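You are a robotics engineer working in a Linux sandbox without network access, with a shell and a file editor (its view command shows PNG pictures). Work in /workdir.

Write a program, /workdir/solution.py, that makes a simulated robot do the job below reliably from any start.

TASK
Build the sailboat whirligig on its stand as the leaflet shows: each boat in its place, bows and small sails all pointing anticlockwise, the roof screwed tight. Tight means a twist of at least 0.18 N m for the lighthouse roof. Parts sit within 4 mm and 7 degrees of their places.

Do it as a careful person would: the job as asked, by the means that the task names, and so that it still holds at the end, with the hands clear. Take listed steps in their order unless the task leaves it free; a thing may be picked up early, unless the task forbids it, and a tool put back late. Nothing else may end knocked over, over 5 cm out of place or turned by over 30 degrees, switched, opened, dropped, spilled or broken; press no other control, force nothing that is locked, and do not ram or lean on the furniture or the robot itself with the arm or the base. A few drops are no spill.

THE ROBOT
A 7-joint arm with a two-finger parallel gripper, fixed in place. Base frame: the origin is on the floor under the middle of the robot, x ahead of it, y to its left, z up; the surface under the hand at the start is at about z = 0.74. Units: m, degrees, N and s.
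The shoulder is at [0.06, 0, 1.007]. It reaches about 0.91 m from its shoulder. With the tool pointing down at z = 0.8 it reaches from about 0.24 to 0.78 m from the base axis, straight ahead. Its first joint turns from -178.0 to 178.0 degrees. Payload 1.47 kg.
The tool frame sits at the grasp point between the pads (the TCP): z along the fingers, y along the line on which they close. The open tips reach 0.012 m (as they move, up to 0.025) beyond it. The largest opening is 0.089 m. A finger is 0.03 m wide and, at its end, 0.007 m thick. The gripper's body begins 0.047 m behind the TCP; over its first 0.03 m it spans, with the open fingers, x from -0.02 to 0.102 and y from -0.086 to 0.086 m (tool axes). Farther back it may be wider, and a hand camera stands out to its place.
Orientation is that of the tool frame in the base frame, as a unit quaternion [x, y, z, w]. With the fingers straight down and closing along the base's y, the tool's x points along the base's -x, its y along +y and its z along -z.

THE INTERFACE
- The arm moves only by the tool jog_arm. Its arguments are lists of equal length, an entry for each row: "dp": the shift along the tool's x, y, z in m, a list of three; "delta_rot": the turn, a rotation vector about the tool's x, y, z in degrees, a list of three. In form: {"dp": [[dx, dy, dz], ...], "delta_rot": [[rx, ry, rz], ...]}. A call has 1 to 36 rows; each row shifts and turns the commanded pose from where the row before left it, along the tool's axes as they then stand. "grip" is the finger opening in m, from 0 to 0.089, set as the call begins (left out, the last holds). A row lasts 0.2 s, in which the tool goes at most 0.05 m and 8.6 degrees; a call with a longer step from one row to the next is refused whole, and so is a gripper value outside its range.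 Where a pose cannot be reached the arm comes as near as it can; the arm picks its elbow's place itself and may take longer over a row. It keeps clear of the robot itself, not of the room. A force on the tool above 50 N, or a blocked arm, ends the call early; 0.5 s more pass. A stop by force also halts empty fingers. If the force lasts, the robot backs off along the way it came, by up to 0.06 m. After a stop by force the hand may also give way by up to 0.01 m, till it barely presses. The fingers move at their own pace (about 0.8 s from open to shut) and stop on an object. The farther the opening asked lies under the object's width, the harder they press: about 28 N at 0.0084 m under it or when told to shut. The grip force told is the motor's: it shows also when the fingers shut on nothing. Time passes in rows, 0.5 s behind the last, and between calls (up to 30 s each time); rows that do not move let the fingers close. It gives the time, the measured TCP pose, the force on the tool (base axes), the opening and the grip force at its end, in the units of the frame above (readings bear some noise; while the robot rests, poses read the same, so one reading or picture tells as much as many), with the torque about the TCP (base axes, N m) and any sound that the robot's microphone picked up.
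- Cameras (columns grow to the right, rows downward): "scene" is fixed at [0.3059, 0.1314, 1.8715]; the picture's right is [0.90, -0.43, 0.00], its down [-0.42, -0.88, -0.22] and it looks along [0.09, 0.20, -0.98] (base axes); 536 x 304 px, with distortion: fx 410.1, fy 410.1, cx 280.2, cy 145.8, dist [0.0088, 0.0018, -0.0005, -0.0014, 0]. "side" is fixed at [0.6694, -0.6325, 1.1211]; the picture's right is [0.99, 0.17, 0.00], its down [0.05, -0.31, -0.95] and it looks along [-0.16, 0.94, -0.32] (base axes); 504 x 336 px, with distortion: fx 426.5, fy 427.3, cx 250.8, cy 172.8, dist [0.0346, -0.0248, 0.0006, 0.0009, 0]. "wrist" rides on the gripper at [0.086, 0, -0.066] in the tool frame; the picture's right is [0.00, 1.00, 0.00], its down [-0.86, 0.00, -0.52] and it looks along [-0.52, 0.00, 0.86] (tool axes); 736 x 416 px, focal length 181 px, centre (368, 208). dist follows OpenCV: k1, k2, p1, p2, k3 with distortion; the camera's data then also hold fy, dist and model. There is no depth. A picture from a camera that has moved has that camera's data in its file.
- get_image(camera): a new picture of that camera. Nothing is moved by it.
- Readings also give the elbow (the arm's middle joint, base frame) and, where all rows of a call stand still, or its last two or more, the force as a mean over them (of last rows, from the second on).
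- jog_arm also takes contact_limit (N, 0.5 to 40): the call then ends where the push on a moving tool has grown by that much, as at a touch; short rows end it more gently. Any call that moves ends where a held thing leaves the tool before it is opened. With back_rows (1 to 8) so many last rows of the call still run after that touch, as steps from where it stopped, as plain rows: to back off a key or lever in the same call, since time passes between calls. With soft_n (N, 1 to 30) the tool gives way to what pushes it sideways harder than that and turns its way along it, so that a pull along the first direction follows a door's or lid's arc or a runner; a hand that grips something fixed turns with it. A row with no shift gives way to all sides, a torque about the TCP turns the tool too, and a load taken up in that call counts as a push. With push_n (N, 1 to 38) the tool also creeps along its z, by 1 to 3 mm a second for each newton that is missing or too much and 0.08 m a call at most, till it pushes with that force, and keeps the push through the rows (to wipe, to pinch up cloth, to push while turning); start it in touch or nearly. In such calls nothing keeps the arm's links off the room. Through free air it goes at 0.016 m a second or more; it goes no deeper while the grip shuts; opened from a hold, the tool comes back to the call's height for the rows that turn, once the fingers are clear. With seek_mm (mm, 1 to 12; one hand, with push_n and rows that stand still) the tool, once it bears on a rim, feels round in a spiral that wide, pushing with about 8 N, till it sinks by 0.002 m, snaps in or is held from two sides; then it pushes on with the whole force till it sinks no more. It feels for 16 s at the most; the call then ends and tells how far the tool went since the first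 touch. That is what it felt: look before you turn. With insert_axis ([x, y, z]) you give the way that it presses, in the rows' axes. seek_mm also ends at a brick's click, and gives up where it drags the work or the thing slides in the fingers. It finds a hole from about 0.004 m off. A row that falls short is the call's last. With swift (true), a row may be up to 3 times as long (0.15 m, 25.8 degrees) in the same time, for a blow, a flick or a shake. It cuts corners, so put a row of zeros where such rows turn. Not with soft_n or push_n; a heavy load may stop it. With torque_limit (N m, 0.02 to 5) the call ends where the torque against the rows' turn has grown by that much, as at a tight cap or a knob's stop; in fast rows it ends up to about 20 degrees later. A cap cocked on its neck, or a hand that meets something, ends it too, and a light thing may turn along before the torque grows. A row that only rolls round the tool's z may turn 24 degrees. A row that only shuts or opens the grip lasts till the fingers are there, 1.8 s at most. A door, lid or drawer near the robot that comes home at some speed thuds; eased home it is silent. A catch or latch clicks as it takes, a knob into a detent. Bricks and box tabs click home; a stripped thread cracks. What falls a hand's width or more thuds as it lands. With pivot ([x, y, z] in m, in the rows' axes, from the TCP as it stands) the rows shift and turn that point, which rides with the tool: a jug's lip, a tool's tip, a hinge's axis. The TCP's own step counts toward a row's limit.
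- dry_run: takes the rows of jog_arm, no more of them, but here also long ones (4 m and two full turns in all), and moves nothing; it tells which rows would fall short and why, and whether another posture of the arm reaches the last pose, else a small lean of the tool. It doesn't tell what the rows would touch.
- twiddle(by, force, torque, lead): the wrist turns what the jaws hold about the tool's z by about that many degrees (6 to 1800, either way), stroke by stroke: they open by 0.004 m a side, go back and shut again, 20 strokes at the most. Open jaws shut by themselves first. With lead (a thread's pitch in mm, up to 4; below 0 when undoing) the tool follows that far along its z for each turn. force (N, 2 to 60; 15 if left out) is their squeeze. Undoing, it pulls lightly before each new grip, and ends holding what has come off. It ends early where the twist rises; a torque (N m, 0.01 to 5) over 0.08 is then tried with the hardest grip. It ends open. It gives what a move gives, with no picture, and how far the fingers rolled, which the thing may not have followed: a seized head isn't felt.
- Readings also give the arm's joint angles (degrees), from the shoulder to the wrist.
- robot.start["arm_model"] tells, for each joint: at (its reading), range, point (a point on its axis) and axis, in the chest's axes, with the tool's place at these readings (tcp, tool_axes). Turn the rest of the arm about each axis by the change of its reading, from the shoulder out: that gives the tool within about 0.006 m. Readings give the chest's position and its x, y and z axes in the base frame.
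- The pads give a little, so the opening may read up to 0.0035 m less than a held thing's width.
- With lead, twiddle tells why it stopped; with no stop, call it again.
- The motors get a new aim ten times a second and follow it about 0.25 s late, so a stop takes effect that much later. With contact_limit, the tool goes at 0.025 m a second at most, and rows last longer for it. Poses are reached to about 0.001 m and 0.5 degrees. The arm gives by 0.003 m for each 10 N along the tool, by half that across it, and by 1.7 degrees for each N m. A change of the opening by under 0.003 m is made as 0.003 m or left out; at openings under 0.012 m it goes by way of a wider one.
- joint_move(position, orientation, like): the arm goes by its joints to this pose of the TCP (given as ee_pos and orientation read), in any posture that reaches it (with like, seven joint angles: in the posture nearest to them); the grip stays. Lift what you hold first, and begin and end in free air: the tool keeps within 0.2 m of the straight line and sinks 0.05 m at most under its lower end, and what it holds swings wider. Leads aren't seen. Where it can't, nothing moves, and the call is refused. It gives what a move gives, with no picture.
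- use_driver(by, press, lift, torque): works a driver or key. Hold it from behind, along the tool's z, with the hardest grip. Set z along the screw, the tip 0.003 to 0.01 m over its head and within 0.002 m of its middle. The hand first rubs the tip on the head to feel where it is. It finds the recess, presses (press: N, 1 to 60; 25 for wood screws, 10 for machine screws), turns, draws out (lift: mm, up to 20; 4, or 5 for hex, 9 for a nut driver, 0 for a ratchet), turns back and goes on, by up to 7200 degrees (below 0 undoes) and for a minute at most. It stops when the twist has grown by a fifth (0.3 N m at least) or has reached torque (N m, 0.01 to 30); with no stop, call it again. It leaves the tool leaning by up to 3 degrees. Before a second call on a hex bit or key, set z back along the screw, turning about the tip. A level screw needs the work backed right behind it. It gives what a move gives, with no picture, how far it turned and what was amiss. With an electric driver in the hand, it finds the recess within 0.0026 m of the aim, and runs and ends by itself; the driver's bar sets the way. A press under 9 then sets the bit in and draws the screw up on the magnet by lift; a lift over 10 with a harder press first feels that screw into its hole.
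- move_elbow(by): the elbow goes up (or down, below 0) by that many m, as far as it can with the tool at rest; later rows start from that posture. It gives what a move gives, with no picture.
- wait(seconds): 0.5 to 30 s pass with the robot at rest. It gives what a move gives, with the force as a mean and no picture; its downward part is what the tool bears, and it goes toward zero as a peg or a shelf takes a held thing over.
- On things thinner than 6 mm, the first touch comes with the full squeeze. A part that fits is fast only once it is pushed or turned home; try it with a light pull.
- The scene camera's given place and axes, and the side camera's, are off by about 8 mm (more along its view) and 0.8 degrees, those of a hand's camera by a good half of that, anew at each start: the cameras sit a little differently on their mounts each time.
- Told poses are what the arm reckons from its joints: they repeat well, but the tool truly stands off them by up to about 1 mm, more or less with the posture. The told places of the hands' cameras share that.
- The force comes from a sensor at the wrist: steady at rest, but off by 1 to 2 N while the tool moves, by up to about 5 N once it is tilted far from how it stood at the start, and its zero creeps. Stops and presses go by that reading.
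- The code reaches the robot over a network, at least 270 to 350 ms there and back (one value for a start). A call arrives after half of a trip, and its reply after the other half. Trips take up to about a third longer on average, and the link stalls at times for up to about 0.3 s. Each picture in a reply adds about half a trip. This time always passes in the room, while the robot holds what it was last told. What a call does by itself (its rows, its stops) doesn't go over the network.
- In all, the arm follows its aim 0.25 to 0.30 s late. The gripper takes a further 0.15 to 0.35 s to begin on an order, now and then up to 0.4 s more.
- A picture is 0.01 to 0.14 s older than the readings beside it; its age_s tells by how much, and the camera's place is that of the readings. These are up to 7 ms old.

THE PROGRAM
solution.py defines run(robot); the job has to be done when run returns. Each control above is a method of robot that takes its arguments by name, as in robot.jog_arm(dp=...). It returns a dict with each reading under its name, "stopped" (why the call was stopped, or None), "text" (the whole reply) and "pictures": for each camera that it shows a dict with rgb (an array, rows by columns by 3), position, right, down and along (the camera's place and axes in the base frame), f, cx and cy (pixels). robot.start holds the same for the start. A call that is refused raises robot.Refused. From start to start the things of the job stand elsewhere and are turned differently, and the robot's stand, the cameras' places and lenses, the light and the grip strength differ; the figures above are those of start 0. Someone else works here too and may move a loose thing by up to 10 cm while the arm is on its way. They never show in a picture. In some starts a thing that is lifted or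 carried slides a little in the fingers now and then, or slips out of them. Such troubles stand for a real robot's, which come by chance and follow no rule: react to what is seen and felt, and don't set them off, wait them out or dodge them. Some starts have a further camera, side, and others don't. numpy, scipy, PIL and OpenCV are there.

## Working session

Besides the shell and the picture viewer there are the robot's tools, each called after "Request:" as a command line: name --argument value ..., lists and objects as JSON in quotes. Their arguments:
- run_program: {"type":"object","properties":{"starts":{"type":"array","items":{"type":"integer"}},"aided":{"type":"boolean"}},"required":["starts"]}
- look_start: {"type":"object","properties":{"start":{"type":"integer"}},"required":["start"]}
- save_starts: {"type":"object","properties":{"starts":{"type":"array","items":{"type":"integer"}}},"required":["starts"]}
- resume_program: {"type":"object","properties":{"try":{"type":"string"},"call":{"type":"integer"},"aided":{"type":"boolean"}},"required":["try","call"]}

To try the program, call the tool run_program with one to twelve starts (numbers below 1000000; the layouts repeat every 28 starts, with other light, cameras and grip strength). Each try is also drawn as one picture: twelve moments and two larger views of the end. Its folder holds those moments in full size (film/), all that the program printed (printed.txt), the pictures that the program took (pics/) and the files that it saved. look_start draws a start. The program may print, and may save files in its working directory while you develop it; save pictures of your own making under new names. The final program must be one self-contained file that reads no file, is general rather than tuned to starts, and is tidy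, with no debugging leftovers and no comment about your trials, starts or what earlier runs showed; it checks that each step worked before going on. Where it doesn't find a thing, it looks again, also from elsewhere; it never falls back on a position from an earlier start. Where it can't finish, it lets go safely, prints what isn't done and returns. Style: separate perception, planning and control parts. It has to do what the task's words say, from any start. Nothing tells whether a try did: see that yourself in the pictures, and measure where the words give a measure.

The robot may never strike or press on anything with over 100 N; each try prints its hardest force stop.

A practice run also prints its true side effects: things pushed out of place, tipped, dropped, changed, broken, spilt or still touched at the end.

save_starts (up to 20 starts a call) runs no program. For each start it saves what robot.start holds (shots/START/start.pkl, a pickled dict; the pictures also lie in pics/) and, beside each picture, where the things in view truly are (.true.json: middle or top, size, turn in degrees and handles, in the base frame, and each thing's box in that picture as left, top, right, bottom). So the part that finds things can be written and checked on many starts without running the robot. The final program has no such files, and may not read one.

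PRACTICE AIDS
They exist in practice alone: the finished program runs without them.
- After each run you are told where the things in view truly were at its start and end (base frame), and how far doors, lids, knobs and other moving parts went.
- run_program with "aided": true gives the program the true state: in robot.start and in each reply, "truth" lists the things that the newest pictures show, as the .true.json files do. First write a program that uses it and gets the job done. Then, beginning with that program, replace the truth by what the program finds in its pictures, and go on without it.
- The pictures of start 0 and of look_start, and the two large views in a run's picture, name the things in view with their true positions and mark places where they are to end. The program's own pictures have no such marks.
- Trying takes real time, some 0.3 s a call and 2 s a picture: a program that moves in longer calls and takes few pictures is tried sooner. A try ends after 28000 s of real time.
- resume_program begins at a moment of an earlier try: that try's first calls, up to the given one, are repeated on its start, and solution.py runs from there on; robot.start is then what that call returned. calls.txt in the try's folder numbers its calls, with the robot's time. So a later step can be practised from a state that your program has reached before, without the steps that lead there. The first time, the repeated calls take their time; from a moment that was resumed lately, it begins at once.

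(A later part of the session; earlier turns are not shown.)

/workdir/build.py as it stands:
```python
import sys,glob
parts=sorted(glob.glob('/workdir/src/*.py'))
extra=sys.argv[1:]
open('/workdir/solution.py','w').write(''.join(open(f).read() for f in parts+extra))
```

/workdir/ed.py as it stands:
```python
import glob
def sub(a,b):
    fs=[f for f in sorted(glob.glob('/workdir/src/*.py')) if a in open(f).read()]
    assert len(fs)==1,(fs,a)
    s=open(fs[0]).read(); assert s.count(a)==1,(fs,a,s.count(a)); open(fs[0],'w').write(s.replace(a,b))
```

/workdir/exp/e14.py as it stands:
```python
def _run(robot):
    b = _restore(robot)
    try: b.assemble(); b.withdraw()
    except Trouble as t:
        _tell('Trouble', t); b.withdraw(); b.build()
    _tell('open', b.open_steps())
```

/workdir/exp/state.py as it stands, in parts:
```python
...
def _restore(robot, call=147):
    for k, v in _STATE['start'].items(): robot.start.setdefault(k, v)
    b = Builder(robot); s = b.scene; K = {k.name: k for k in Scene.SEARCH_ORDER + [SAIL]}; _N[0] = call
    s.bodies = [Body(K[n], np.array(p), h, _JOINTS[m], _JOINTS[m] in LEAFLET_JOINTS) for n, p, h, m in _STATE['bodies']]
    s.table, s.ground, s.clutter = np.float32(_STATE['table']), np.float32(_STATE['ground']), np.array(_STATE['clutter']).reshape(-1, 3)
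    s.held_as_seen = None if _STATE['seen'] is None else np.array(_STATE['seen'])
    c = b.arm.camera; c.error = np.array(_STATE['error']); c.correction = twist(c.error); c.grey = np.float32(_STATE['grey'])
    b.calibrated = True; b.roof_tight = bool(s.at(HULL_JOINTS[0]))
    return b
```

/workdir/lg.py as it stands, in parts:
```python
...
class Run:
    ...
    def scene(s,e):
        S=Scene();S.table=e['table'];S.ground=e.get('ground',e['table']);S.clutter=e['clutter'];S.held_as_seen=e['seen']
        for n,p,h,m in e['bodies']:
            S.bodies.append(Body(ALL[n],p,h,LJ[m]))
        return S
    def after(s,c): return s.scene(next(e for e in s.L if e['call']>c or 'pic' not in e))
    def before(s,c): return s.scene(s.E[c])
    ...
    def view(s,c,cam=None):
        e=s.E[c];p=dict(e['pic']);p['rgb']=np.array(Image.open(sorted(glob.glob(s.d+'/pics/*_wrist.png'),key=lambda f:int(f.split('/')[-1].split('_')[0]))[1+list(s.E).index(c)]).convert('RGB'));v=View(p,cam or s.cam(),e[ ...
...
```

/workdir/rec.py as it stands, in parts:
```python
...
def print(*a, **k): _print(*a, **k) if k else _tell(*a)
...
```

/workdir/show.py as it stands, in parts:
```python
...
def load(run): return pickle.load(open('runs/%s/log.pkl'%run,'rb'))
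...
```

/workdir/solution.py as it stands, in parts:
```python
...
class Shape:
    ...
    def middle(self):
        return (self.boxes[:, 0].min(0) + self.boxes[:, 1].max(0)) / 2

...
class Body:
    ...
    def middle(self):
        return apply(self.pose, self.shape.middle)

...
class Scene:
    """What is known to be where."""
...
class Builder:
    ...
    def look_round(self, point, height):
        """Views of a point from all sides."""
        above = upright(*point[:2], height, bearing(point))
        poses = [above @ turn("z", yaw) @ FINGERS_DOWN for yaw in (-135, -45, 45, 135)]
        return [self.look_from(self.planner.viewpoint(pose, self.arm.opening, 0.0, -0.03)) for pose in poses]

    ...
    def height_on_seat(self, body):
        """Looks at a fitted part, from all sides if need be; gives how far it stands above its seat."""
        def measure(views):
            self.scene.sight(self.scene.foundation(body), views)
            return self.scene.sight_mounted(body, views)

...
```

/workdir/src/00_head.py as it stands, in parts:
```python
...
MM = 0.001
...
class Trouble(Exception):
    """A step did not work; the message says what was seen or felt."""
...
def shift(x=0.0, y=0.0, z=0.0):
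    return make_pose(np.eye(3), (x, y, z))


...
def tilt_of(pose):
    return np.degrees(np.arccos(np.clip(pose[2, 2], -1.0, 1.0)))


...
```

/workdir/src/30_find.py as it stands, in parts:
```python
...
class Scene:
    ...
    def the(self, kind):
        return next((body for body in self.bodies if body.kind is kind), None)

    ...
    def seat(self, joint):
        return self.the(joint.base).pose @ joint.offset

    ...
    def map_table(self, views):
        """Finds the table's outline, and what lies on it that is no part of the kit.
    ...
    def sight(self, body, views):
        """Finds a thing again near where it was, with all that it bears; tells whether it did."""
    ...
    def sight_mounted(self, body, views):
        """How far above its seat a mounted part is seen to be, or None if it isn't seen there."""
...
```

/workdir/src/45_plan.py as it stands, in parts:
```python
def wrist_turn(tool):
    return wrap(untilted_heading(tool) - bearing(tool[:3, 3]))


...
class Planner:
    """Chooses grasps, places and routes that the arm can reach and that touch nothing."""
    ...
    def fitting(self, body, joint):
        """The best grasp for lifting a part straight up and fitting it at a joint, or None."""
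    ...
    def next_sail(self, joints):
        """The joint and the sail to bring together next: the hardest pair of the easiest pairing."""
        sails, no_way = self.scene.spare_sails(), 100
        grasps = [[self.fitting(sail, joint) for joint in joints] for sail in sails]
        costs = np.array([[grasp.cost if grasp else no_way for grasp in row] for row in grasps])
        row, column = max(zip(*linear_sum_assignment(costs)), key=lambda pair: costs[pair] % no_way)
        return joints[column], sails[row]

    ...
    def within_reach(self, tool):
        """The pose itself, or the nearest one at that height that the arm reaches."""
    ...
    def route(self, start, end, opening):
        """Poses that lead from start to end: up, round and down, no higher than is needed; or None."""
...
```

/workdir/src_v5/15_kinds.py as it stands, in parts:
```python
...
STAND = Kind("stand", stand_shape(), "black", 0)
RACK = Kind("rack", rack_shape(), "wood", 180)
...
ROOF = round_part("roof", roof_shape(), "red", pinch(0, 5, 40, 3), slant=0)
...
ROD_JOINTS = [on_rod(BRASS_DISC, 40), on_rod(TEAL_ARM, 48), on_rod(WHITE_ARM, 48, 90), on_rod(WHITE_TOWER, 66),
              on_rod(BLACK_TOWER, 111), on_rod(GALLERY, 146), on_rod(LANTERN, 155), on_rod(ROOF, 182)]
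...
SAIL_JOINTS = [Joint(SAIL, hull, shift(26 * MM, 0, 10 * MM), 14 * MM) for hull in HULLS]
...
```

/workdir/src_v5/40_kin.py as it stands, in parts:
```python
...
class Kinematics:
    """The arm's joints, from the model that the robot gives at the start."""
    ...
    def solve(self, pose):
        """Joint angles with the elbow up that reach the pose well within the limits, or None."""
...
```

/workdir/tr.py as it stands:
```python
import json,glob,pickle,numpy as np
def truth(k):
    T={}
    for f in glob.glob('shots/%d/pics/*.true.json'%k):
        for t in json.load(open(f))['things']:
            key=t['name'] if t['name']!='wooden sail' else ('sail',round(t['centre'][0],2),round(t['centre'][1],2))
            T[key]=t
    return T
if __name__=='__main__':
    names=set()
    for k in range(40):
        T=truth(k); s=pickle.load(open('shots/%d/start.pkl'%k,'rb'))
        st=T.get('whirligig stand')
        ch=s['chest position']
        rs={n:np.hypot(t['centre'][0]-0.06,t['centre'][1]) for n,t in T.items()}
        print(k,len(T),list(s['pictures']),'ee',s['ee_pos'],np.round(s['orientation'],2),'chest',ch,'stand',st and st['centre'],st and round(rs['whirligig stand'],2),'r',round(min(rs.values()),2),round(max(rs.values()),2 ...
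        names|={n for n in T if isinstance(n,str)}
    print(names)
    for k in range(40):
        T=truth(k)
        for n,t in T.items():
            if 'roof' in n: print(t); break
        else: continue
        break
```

```bash
cd /workdir; export OMP_NUM_THREADS=1 OPENBLAS_NUM_THREADS=1; python3 - <<'E'
from lg import *
R=Run('038_start79'); S=R.after(444); st=pickle.load(open('shots/%d/start.pkl'%(79%28),'rb')); K=Kinematics(st); P=Planner(K,S)
print([ (c,e['stack']) for c,e in R.E.items() if 440<c<455])
v=R.view(444); t0=v.tool; print('from',t0[:3,3],round(180-tilt_of(t0)),round(wrist_turn(t0)),K.solve(t0).round())
S2=R.before(444); P=Planner(K,S2)
j,s=P.next_sail(SAIL_JOINTS); g=P.fitting(s,j); goal=P.within_reach(shift(z=0.06)@g.tool)
print('goal',goal[:3,3],round(180-tilt_of(goal)),round(wrist_turn(goal)),K.solve(goal).round())
for p in P.route(t0,goal,0.023)[::2]: print(p[:3,3].round(3),round(180-tilt_of(p)),round(wrist_turn(p)),K.solve(p).round())
E
python3 - <<'E'
from PIL import Image
Image.open('/workdir/runs/038_start79/film/'+sorted(__import__('os').listdir('/workdir/runs/038_start79/film'))[6]).save('/workdir/v/a.png')
E
ls runs/038_start79/film
```

```text
[(444, ['assemble', 'mount', 'height_on_seat', 'look_from'])]
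from [0.6834 0.4242 0.8859] 20 52 [ 29.  59.   0.  44.  18.  66. -63.]
goal [-0.0424  0.5852  0.9109] 28 -140 [107.  53.  -0.  47. -15. 103. 146.]
[0.683 0.424 0.911] 20 52 [ 29.  59.   0.  40.  18.  70. -62.]
[0.675 0.419 0.936] 20 52 [ 29.  55.   0.  45.  18.  70. -62.]
[0.615 0.474 0.936] 16 34 [ 36.  54.   0.  45.  14.  73. -41.]
[0.55  0.522 0.936] 11 16 [ 44.  53.   0.  45.  10.  77. -21.]
[0.482 0.56  0.936] 7 -2 [51. 52.  0. 45.  6. 80. -1.]
[0.411 0.591 0.936] 3 -21 [58. 52.  0. 44.  3. 84. 19.]
[0.338 0.612 0.936] 4 -39 [66. 52. -0. 44. -0. 88. 39.]
[0.266 0.625 0.936] 8 -57 [73. 52. -0. 43. -3. 92. 59.]
[0.193 0.63  0.936] 12 -76 [81. 53. -0. 42. -6. 95. 78.]
[0.123 0.627 0.936] 17 -94 [88. 53. -0. 42. -9. 99. 97.]
[0.054 0.615 0.936] 21 -112 [ 96.  53.  -0.  41. -12. 103. 116.]
[-0.011  0.597  0.936] 26 -131 [103.  54.  -0.  41. -14. 106. 135.]
[-0.042  0.585  0.936] 28 -140 [107.  54.  -0.  41. -16. 108. 145.]
00_0s.png
01_53s.png
02_115s.png
03_208s.png
04_376s.png
05_545s.png
06_842s.png
07_1122s.png
08_1407s.png
09_1758s.png
10_2053s.png
11_2498s.png
```

View /workdir/v/a.png

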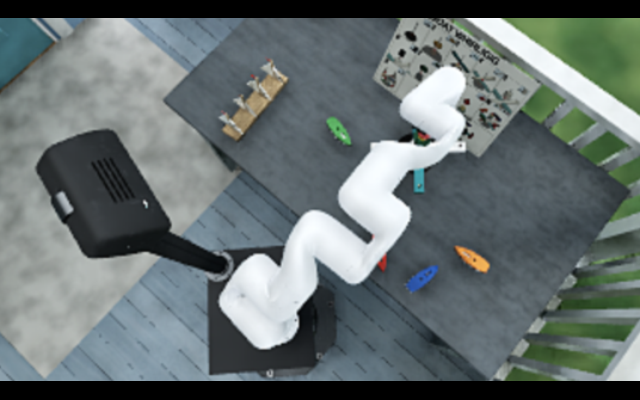

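```bash
cd /workdir; export OMP_NUM_THREADS=1 OPENBLAS_NUM_THREADS=1; python3 mkstate.py 038_start76 489; python3 build.py rec.py exp/state.py exp/e14.py; tail -2 runs/038_start76/calls.txt
```

```text
488 1507.2 s jog_arm
489 1508.4 s joint_move
```

Request:
resume_program --try "038_start76" --call 489 --aided true

```text
start 76: the program ran to its end; ended at 3002 s after 483 calls; force stops 0; side effects: none; picture: runs/039_start76/film.png
truly, at the start (base frame, m): whirligig stand middle [0.524, 0.341, 0.834], turned -48.0 degrees; brass bearing disc middle [0.741, -0.148, 0.744], turned 144.0 degrees; teal cross arm middle [0.29, 0.243, 0.756], turned -57.0 degrees; white cross arm middle [0.365, 0.479, 0.756], turned -116.0 degrees; red boat hull middle [0.584, 0.096, 0.752], turned -135.0 degrees; wooden sail middle [0.168, 0.507, 0.81], turned -39.0 degrees; blue boat hull middle [0.634, -0.032, 0.752], turned 29.0 degrees; wooden sail middle [0.213, 0.561, 0.81], turned -39.0 degrees; orange boat hull middle [0.703, 0.208, 0.752], turned -115.0 degrees; wooden sail middle [0.257, 0.615, 0.81], turned -39.0 degrees; green boat hull middle [0.731, 0.03, 0.752], turned 116.0 degrees; wooden sail middle [0.302, 0.669, 0.81], turned -39.0 degrees; white tower piece middle [0.771, 0.134, 0.762], turned 115.0 degrees; black tower piece middle [0.517, 0.13, 0.757], turned 78.0 degrees; gallery disc middle [0.844, -0.061, 0.744], turned -175.0 degrees; lantern bead middle [0.85, 0.183, 0.751], turned -70.0 degrees
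truly, at the end (base frame, m): whirligig stand middle [0.504, 0.396, 0.834], turned -49.0 degrees; brass bearing disc middle [0.504, 0.396, 0.784], turned -155.0 degrees; teal cross arm middle [0.504, 0.397, 0.804], turned -97.0 degrees; white cross arm middle [0.504, 0.397, 0.804], turned 172.0 degrees; red boat hull middle [0.578, 0.255, 0.752], turned 177.0 degrees; wooden sail middle [0.168, 0.507, 0.81], turned -39.0 degrees; blue boat hull middle [0.634, -0.032, 0.752], turned 29.0 degrees; wooden sail middle [0.213, 0.561, 0.81], turned -39.0 degrees; orange boat hull middle [0.703, 0.208, 0.752], turned -115.0 degrees; wooden sail middle [0.257, 0.615, 0.81], turned -39.0 degrees; green boat hull middle [0.731, 0.03, 0.752], turned 116.0 degrees; wooden sail middle [0.302, 0.669, 0.81], turned -39.0 degrees; white tower piece middle [0.505, 0.396, 0.828], turned 139.0 degrees; black tower piece middle [0.504, 0.396, 0.868], turned 100.0 degrees; gallery disc middle [0.504, 0.396, 0.89], turned -137.0 degrees; lantern bead middle [0.505, 0.396, 0.906], turned -18.0 degrees
 498 Trouble the roof isn't screwed down
 546 Trouble: the roof isn't screwed down.
 585 Trouble: the roof isn't screwed down.
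 623 Trouble: the roof isn't screwed down.
 662 Trouble: the roof isn't screwed down.
 700 Trouble: the roof isn't screwed down.
 738 Trouble: the roof isn't screwed down.
 776 Trouble: the roof isn't screwed down.
 814 Trouble: the roof isn't screwed down.
 852 Trouble: the roof isn't screwed down.
 890 Trouble: the roof isn't screwed down.
 928 Trouble: the roof isn't screwed down.
 967 Trouble: the roof isn't screwed down.
 972 open ['red hull on the teal arm', 'blue hull on the white arm', 'orange hull on the teal arm', 'green hull on the white arm', 'sail on the red hull', 'sail on the blue hull', 'sail on the orange hull', 'sail on the green hull', 'screwing the roof tight']
```

```bash
cd /workdir; export OMP_NUM_THREADS=1 OPENBLAS_NUM_THREADS=1; grep -n "PATIENCE" src/60_job.py; sed -i 's/b.roof_tight = bool(s.at(HULL_JOINTS\[0\]))/b.roof_tight = bool(s.at(ROD_JOINTS[-1])) and s.at(ROD_JOINTS[-1]).pose[2, 3] < s.seat(ROD_JOINTS[-1])[2, 3] - 2 * MM/' mkstate.py; python3 mkstate.py 038_start76 489; grep -n roof_tight exp/state.py | cut -c1-200; python3 build.py rec.py exp/state.py exp/e14.py
```

```text
25:    PATIENCE = 12   # how often a step is begun before it is given up
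409:        while max(failures.values(), default=0) < self.PATIENCE:
10:    b.calibrated = True; b.roof_tight = bool(s.at(ROD_JOINTS[-1])) and s.at(ROD_JOINTS[-1]).pose[2, 3] < s.seat(ROD_JOINTS[-1])[2, 3] - 2 * MM
```

Request:
resume_program --try "038_start76" --call 489 --aided true

```text
start 76: the program ran to its end; ended at 2454 s after 344 calls; force stops 0; side effects: none; picture: runs/040_start76/film.png
truly, at the start (base frame, m): whirligig stand middle [0.524, 0.341, 0.834], turned -48.0 degrees; brass bearing disc middle [0.741, -0.148, 0.744], turned 144.0 degrees; teal cross arm middle [0.29, 0.243, 0.756], turned -57.0 degrees; white cross arm middle [0.365, 0.479, 0.756], turned -116.0 degrees; red boat hull middle [0.584, 0.096, 0.752], turned -135.0 degrees; wooden sail middle [0.168, 0.507, 0.81], turned -39.0 degrees; blue boat hull middle [0.634, -0.032, 0.752], turned 29.0 degrees; wooden sail middle [0.213, 0.561, 0.81], turned -39.0 degrees; orange boat hull middle [0.703, 0.208, 0.752], turned -115.0 degrees; wooden sail middle [0.257, 0.615, 0.81], turned -39.0 degrees; green boat hull middle [0.731, 0.03, 0.752], turned 116.0 degrees; wooden sail middle [0.302, 0.669, 0.81], turned -39.0 degrees; white tower piece middle [0.771, 0.134, 0.762], turned 115.0 degrees; black tower piece middle [0.517, 0.13, 0.757], turned 78.0 degrees; gallery disc middle [0.844, -0.061, 0.744], turned -175.0 degrees; lantern bead middle [0.85, 0.183, 0.751], turned -70.0 degrees
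truly, at the end (base frame, m): whirligig stand middle [0.504, 0.396, 0.834], turned -49.0 degrees; brass bearing disc middle [0.504, 0.396, 0.784], turned -155.0 degrees; teal cross arm middle [0.504, 0.397, 0.804], turned -97.0 degrees; white cross arm middle [0.504, 0.397, 0.804], turned 172.0 degrees; red boat hull middle [0.508, 0.52, 0.813], turned 171.0 degrees; wooden sail middle [0.506, 0.521, 0.875], turned 173.0 degrees; blue boat hull middle [0.382, 0.403, 0.813], turned -98.0 degrees; wooden sail middle [0.503, 0.274, 0.875], turned -7.0 degrees; orange boat hull middle [0.5, 0.274, 0.813], turned -7.0 degrees; wooden sail middle [0.627, 0.392, 0.875], turned 82.0 degrees; green boat hull middle [0.627, 0.39, 0.813], turned 81.0 degrees; wooden sail middle [0.381, 0.4, 0.875], turned -99.0 degrees; white tower piece middle [0.505, 0.396, 0.828], turned 139.0 degrees; black tower piece middle [0.504, 0.396, 0.868], turned 100.0 degrees; gallery disc middle [0.504, 0.396, 0.89], turned -137.0 degrees; lantern bead middle [0.505, 0.396, 0.906], turned -18.0 degrees
 489 Trouble the red hull is nowhere to be seen
 539  held True [-0.5  0.1  5.7] [ 0.   1.7 -0. ] free [-0.2 -0.   0.2] [ 0.1 -0.1  0. ] 0.76 [49 60  6 42 -6 79 61]
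 555 STOP jog_arm stopped in row 5: the held thing left the tool; the commanded pose is now the measured one
 555 Trouble: stopped in row 5: the held thing left the tool; the commanded pose is now the measured one.
 833 open []
```

```bash
cd /workdir; export OMP_NUM_THREADS=1 OPENBLAS_NUM_THREADS=1; python3 - <<'E'
from ed import sub
sub('''            raise Trouble("the stand isn't where it was")
        self.scene.map_table(views)
''','''            raise Trouble("the stand isn't where it was")
        if not self.scene.the(RACK):
            raise Trouble("the rack of sails is nowhere to be seen")
        self.scene.map_table(views)
''')
E
echo "sounds:"; grep -ho "heard: [a-z ,]*" runs/0{29,33,34,38,40}*/trace.txt | sort | uniq -c
echo "twiddle stops:"; grep -h '\. twiddle' runs/0{29,33,34,38}*/trace.txt | sed 's/.*twiddle //; s/ \[.*//' | sort | uniq -c | cut -c1-140
echo "roof heights after screwing:"; for f in runs/0{29,33,34,38}*/trace.txt; do grep 'mounted roof' $f | tail -1 | awk '{printf "%s ", $5}'; done; echo
grep -A1 'torque asked' runs/038_start81/trace.txt | cut -c1-300
wc -l fk.py fk2.py; cut -c1-220 fk.py | head -45
```

```text
sounds:
     16 heard: thud
twiddle stops:
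    116 None
     30 the twist at the wrist rose to the torque asked for
roof heights after screwing:
-3.8 -3.4 -4.7 -3.6 -4.3 -4.4 -5.8 -4.3 -4.9 -4.6 -4.0 -5.5 -4.6 -2.7 -4.7 -5.1 -3.8 -3.9 -4.2 -5.1 -5.0 -5.5 -5.2 -5.0 -4.3 -5.1 -3.9 -4.9 -5.5 
 220  666.1   . twiddle the twist at the wrist rose to the torque asked for [  8   3   5 117   0  60  26] 0.0585 [0.5264, 0.1062, 0.9441]
 225  673.0  sight stand True [ 0.8 -0.2 -0. ] [ 0.   0.  -0.1] 0.78 0.66
  68 fk.py
  42 fk2.py
 110 total
# planning-only rehearsal on true layouts
from sv import *
import tr
R0=Run('020_start4');TABLE=R0.L[-1]['table']
class FakeArm:
    def __init__(s,b): s.b=b;s.tool=survey_pose(0,0.42);s.opening=0.088;s.camera=HandCamera();s.angles=np.zeros(7)
    def move(s,poses,step=0):
        for p in poses:
            if s.b.kinematics.solve(p) is None: s.b.notes.append('unreach r%.2f z%.2f'%(radius(p[:3,3]),p[2,3]));break
        if poses: s.tool=poses[-1]
    def rise(s,h): s.move([shift(z=h)@s.tool])
    def feel(s,p,*a,**k): s.move([s.tool if a==(2,MM) else shift(z=0.012)@p if a else p]);return bool(a)
    def set_jaws(s,o): s.opening=o if o>s.b.width or not s.b.width else s.b.width
    def raise_elbow(s): pass
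    def rest(s): pass
    jaws_empty=False;contorted=False
    def set_posture(s,t,a): s.tool=t;return True
    def lower(s,h): s.move([shift(z=h-s.tool[2,3])@s.tool])
    def look(s):
        v=type('V',(),{})();v.tool=s.tool;return v
    def work_down(s,h): s.move([shift(z=h-s.tool[2,3])@s.tool])
    def screw(s,t): return True
    def drag(s,p,step): s.move([p,shift(*step)@p]);s.b.notes.append('DRAG')
class FakeScene(Scene):
    def sight(s,b,v): return True
    def sight_seat(s,j,v): return s.seat(j)
    def sight_held(s,v): return True
    def slide_held(s,d): pass
    def sight_mounted(s,b,v): return -0.005 if b.kind is ROOF else 0
    def pose_in_hand(s,st,v,p): return 1,st[0]
    def review(s,v): pass
def scene_of(k):
    T=list(tr.truth(k).values());S=FakeScene();B=true_bodies(T);S.table=TABLE
    sails=[b for b in B if b.kind is SAIL];S.bodies=[b for b in B if b.kind is not SAIL]
    c=np.mean([b.pose[:3,3] for b in sails],0);S.bodies.append(Body(RACK,upright(c[0],c[1],TABLE_Z,heading(sails[0].pose)-90)))
    S.bodies+=[Body(SAIL,S.seat(j),joint=j) for j in RACK_JOINTS]
    S.ground=cv2.convexHull(np.vstack([b.skin for b in S.bodies])[:,:2].astype(np.float32))[:,0];S.bodies.append(Body(LEAFLET,upright(1.5,0,TABLE_Z)))
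    S.table=cv2.convexHull(np.float32(np.vstack([S.ground+0.04*np.array([np.cos(a),np.sin(a)]) for a in np.arange(8)*np.pi/4])))[:,0]
    for b in S.bodies:
        if b.kind is not SAIL: b.pose[2,3]=TABLE_Z
    return S,len(sails)
def builder(k):
    b=Builder.__new__(Builder);b.notes=[];b.scene,n=scene_of(k);b.width=0
    b.kinematics=Kinematics(pickle.load(open('shots/%d/start.pkl'%k,'rb')));b.planner=Planner(b.kinematics,b.scene);b.arm=FakeArm(b)
    if n!=4: b.notes.append('sails %d'%n)
```

```bash
cd /workdir; export OMP_NUM_THREADS=1 OPENBLAS_NUM_THREADS=1; cat > rf.py <<'E'
from lg import *
out=[]
for d in sorted(glob.glob('runs/0'+sys.argv[1]+'*')):
    R=Run(d[5:]); cs=[c for c,e in R.E.items() if e['stack'][-3:]==['assemble','look_round','look_from']][-4:]
    if len(cs)<4: continue
    S=R.before(cs[0]); V=[R.view(c) for c in cs]; roof=S.the(ROOF); S.sight(S.the(STAND),V)
    roof.pose=S.seat(ROD_JOINTS[-1]); h=S.sight_mounted(roof,V); out.append(None if h is None else round(float(h/MM),1))
print(out)
E
(python3 rf.py 3[34] & python3 rf.py 38; wait) 2>&1 | cut -c1-200 | tail
```

```text
[-5.1, -4.6, -4.7, -4.6, -4.9, -4.3, -4.7, -4.9, -5.1, -4.8]
[-4.5, -4.6, -4.6, -4.5, -4.7, -4.5, -5.0, -4.8, -4.8, -4.4, -4.8]
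```

```bash
cd /workdir; export OMP_NUM_THREADS=1 OPENBLAS_NUM_THREADS=1; python3 - <<'E'
from ed import sub
sub('''    def height_on_seat(self, body):
        """Looks at a fitted part, from all sides if need be; gives how far it stands above its seat."""
''','''    def height_on_seat(self, body, allowed):
        """How far a fitted part stands above its seat. If a first look shows more than allowed, it looks all round."""
''')
sub('''        if height is None:
            height = measure(self.look_round(body.middle, body.middle[2] + 0.11))
''','''        if height is None or height > allowed:
            height = measure(self.look_round(body.middle, body.middle[2] + 0.11))
''')
sub('''self.height_on_seat(body)
''','''self.height_on_seat(body, Scene.HOME)
''')
sub('''        if not tight or self.height_on_seat(roof) > -2 * MM:''','''        if not tight or self.height_on_seat(roof, self.SCREWED_DOWN) > self.SCREWED_DOWN:''')
sub('''    TRIES = 4
    PATIENCE = 12   # how often a step is begun before it is given up
    TIGHT = 0.3     # N m, with room to spare over what the task asks
''','''    TRIES = 4
    PATIENCE = 12           # how often a step is begun before it is given up
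    TIGHT = 0.3             # N m, with room to spare over what the task asks
    SCREWED_DOWN = -3 * MM  # a tight roof sits at least so much lower than a loose one
''')
E
python3 build.py; awk 'length>120 {print FILENAME":"FNR": "length}' solution.py; wc -l solution.py
python3 - <<'E'
import ast,re,collections
s=open('/workdir/solution.py').read(); t=ast.parse(s)
names=collections.Counter(re.findall(r'[A-Za-z_][A-Za-z_0-9]*',s))
for n in ast.walk(t):
    if isinstance(n,(ast.FunctionDef,ast.ClassDef)) and names[n.name]<2: print('unused def',n.name)
    if isinstance(n,ast.Name) and isinstance(n.ctx,ast.Store) and names[n.id]<2: print('unused name',n.id,n.lineno)
    if isinstance(n,ast.alias) and names[(n.asname or n.name)]<2: print('unused import',n.name)
E
echo '--- file use / aids / prints'; grep -nE 'open\(|truth|pickle|print\(|import os|imwrite' solution.py | cut -c1-120
echo '--- comments'; grep -nE '# [^=]' solution.py | sed 's/.*# /# /' | cut -c1-110 | tr '\n' '|' | cut -c1-1800; echo
grep -rn "height_on_seat" rec.py fk.py fk2.py | cut -c1-100; (timeout 500 python3 fk.py 0 9 22 2>&1 | cut -c1-200 | tail -8)
```

```text
2264 solution.py
unused def run
--- file use / aids / prints
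2254:                print(f"Trouble: {trouble}.")
2264:        print(f"Not done: {step}.")
--- comments
# Geometry|# Models of the kit and of the hand (dimensions in millimetres)|# tab|# shoulder|# mast|# mainsail|# small sail|# flag|# how far a sail can slide between the pads and still be held (m)|# the groove, the keel line and the white stripe|# by the tab|# by the flag's tip|# Perception|# How far a fit may turn a body (degrees) and shift it (mm) about and along x, y and z.|# Hue range (degrees), then the saturations and brightnesses (table = 1) at which a match|# is nil and full.|# black tops shine|# no part can be taken up from farther out|# a part that is seen no higher above its seat has gone home|# Planning|# Laid crosswise, it can be taken either way round afterwards.|# Control|# The job|# how often a step is begun before it is given up|# N m, with room to spare over what the task asks|# a tight roof sits at least so much lower than a loose one|# ---- Getting about|# ---- Looking|# ---- Handling a part|# it lies flat: the tips must reach the table|# ---- The steps|

0 ['reloc black tower piece', 'black t t28'] T13
9 ['reloc brass disc', 'brass d t28', 'sail t28'] T16
22 ['reloc black tower piece', 'black t t35'] T11
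```

```bash
cd /workdir; cp -r src src_v6; cp solution.py solution_v6.txt; md5sum solution.py
```

```text
7c2dbb796ac0291d81ac393c4deec34d  solution.py
```

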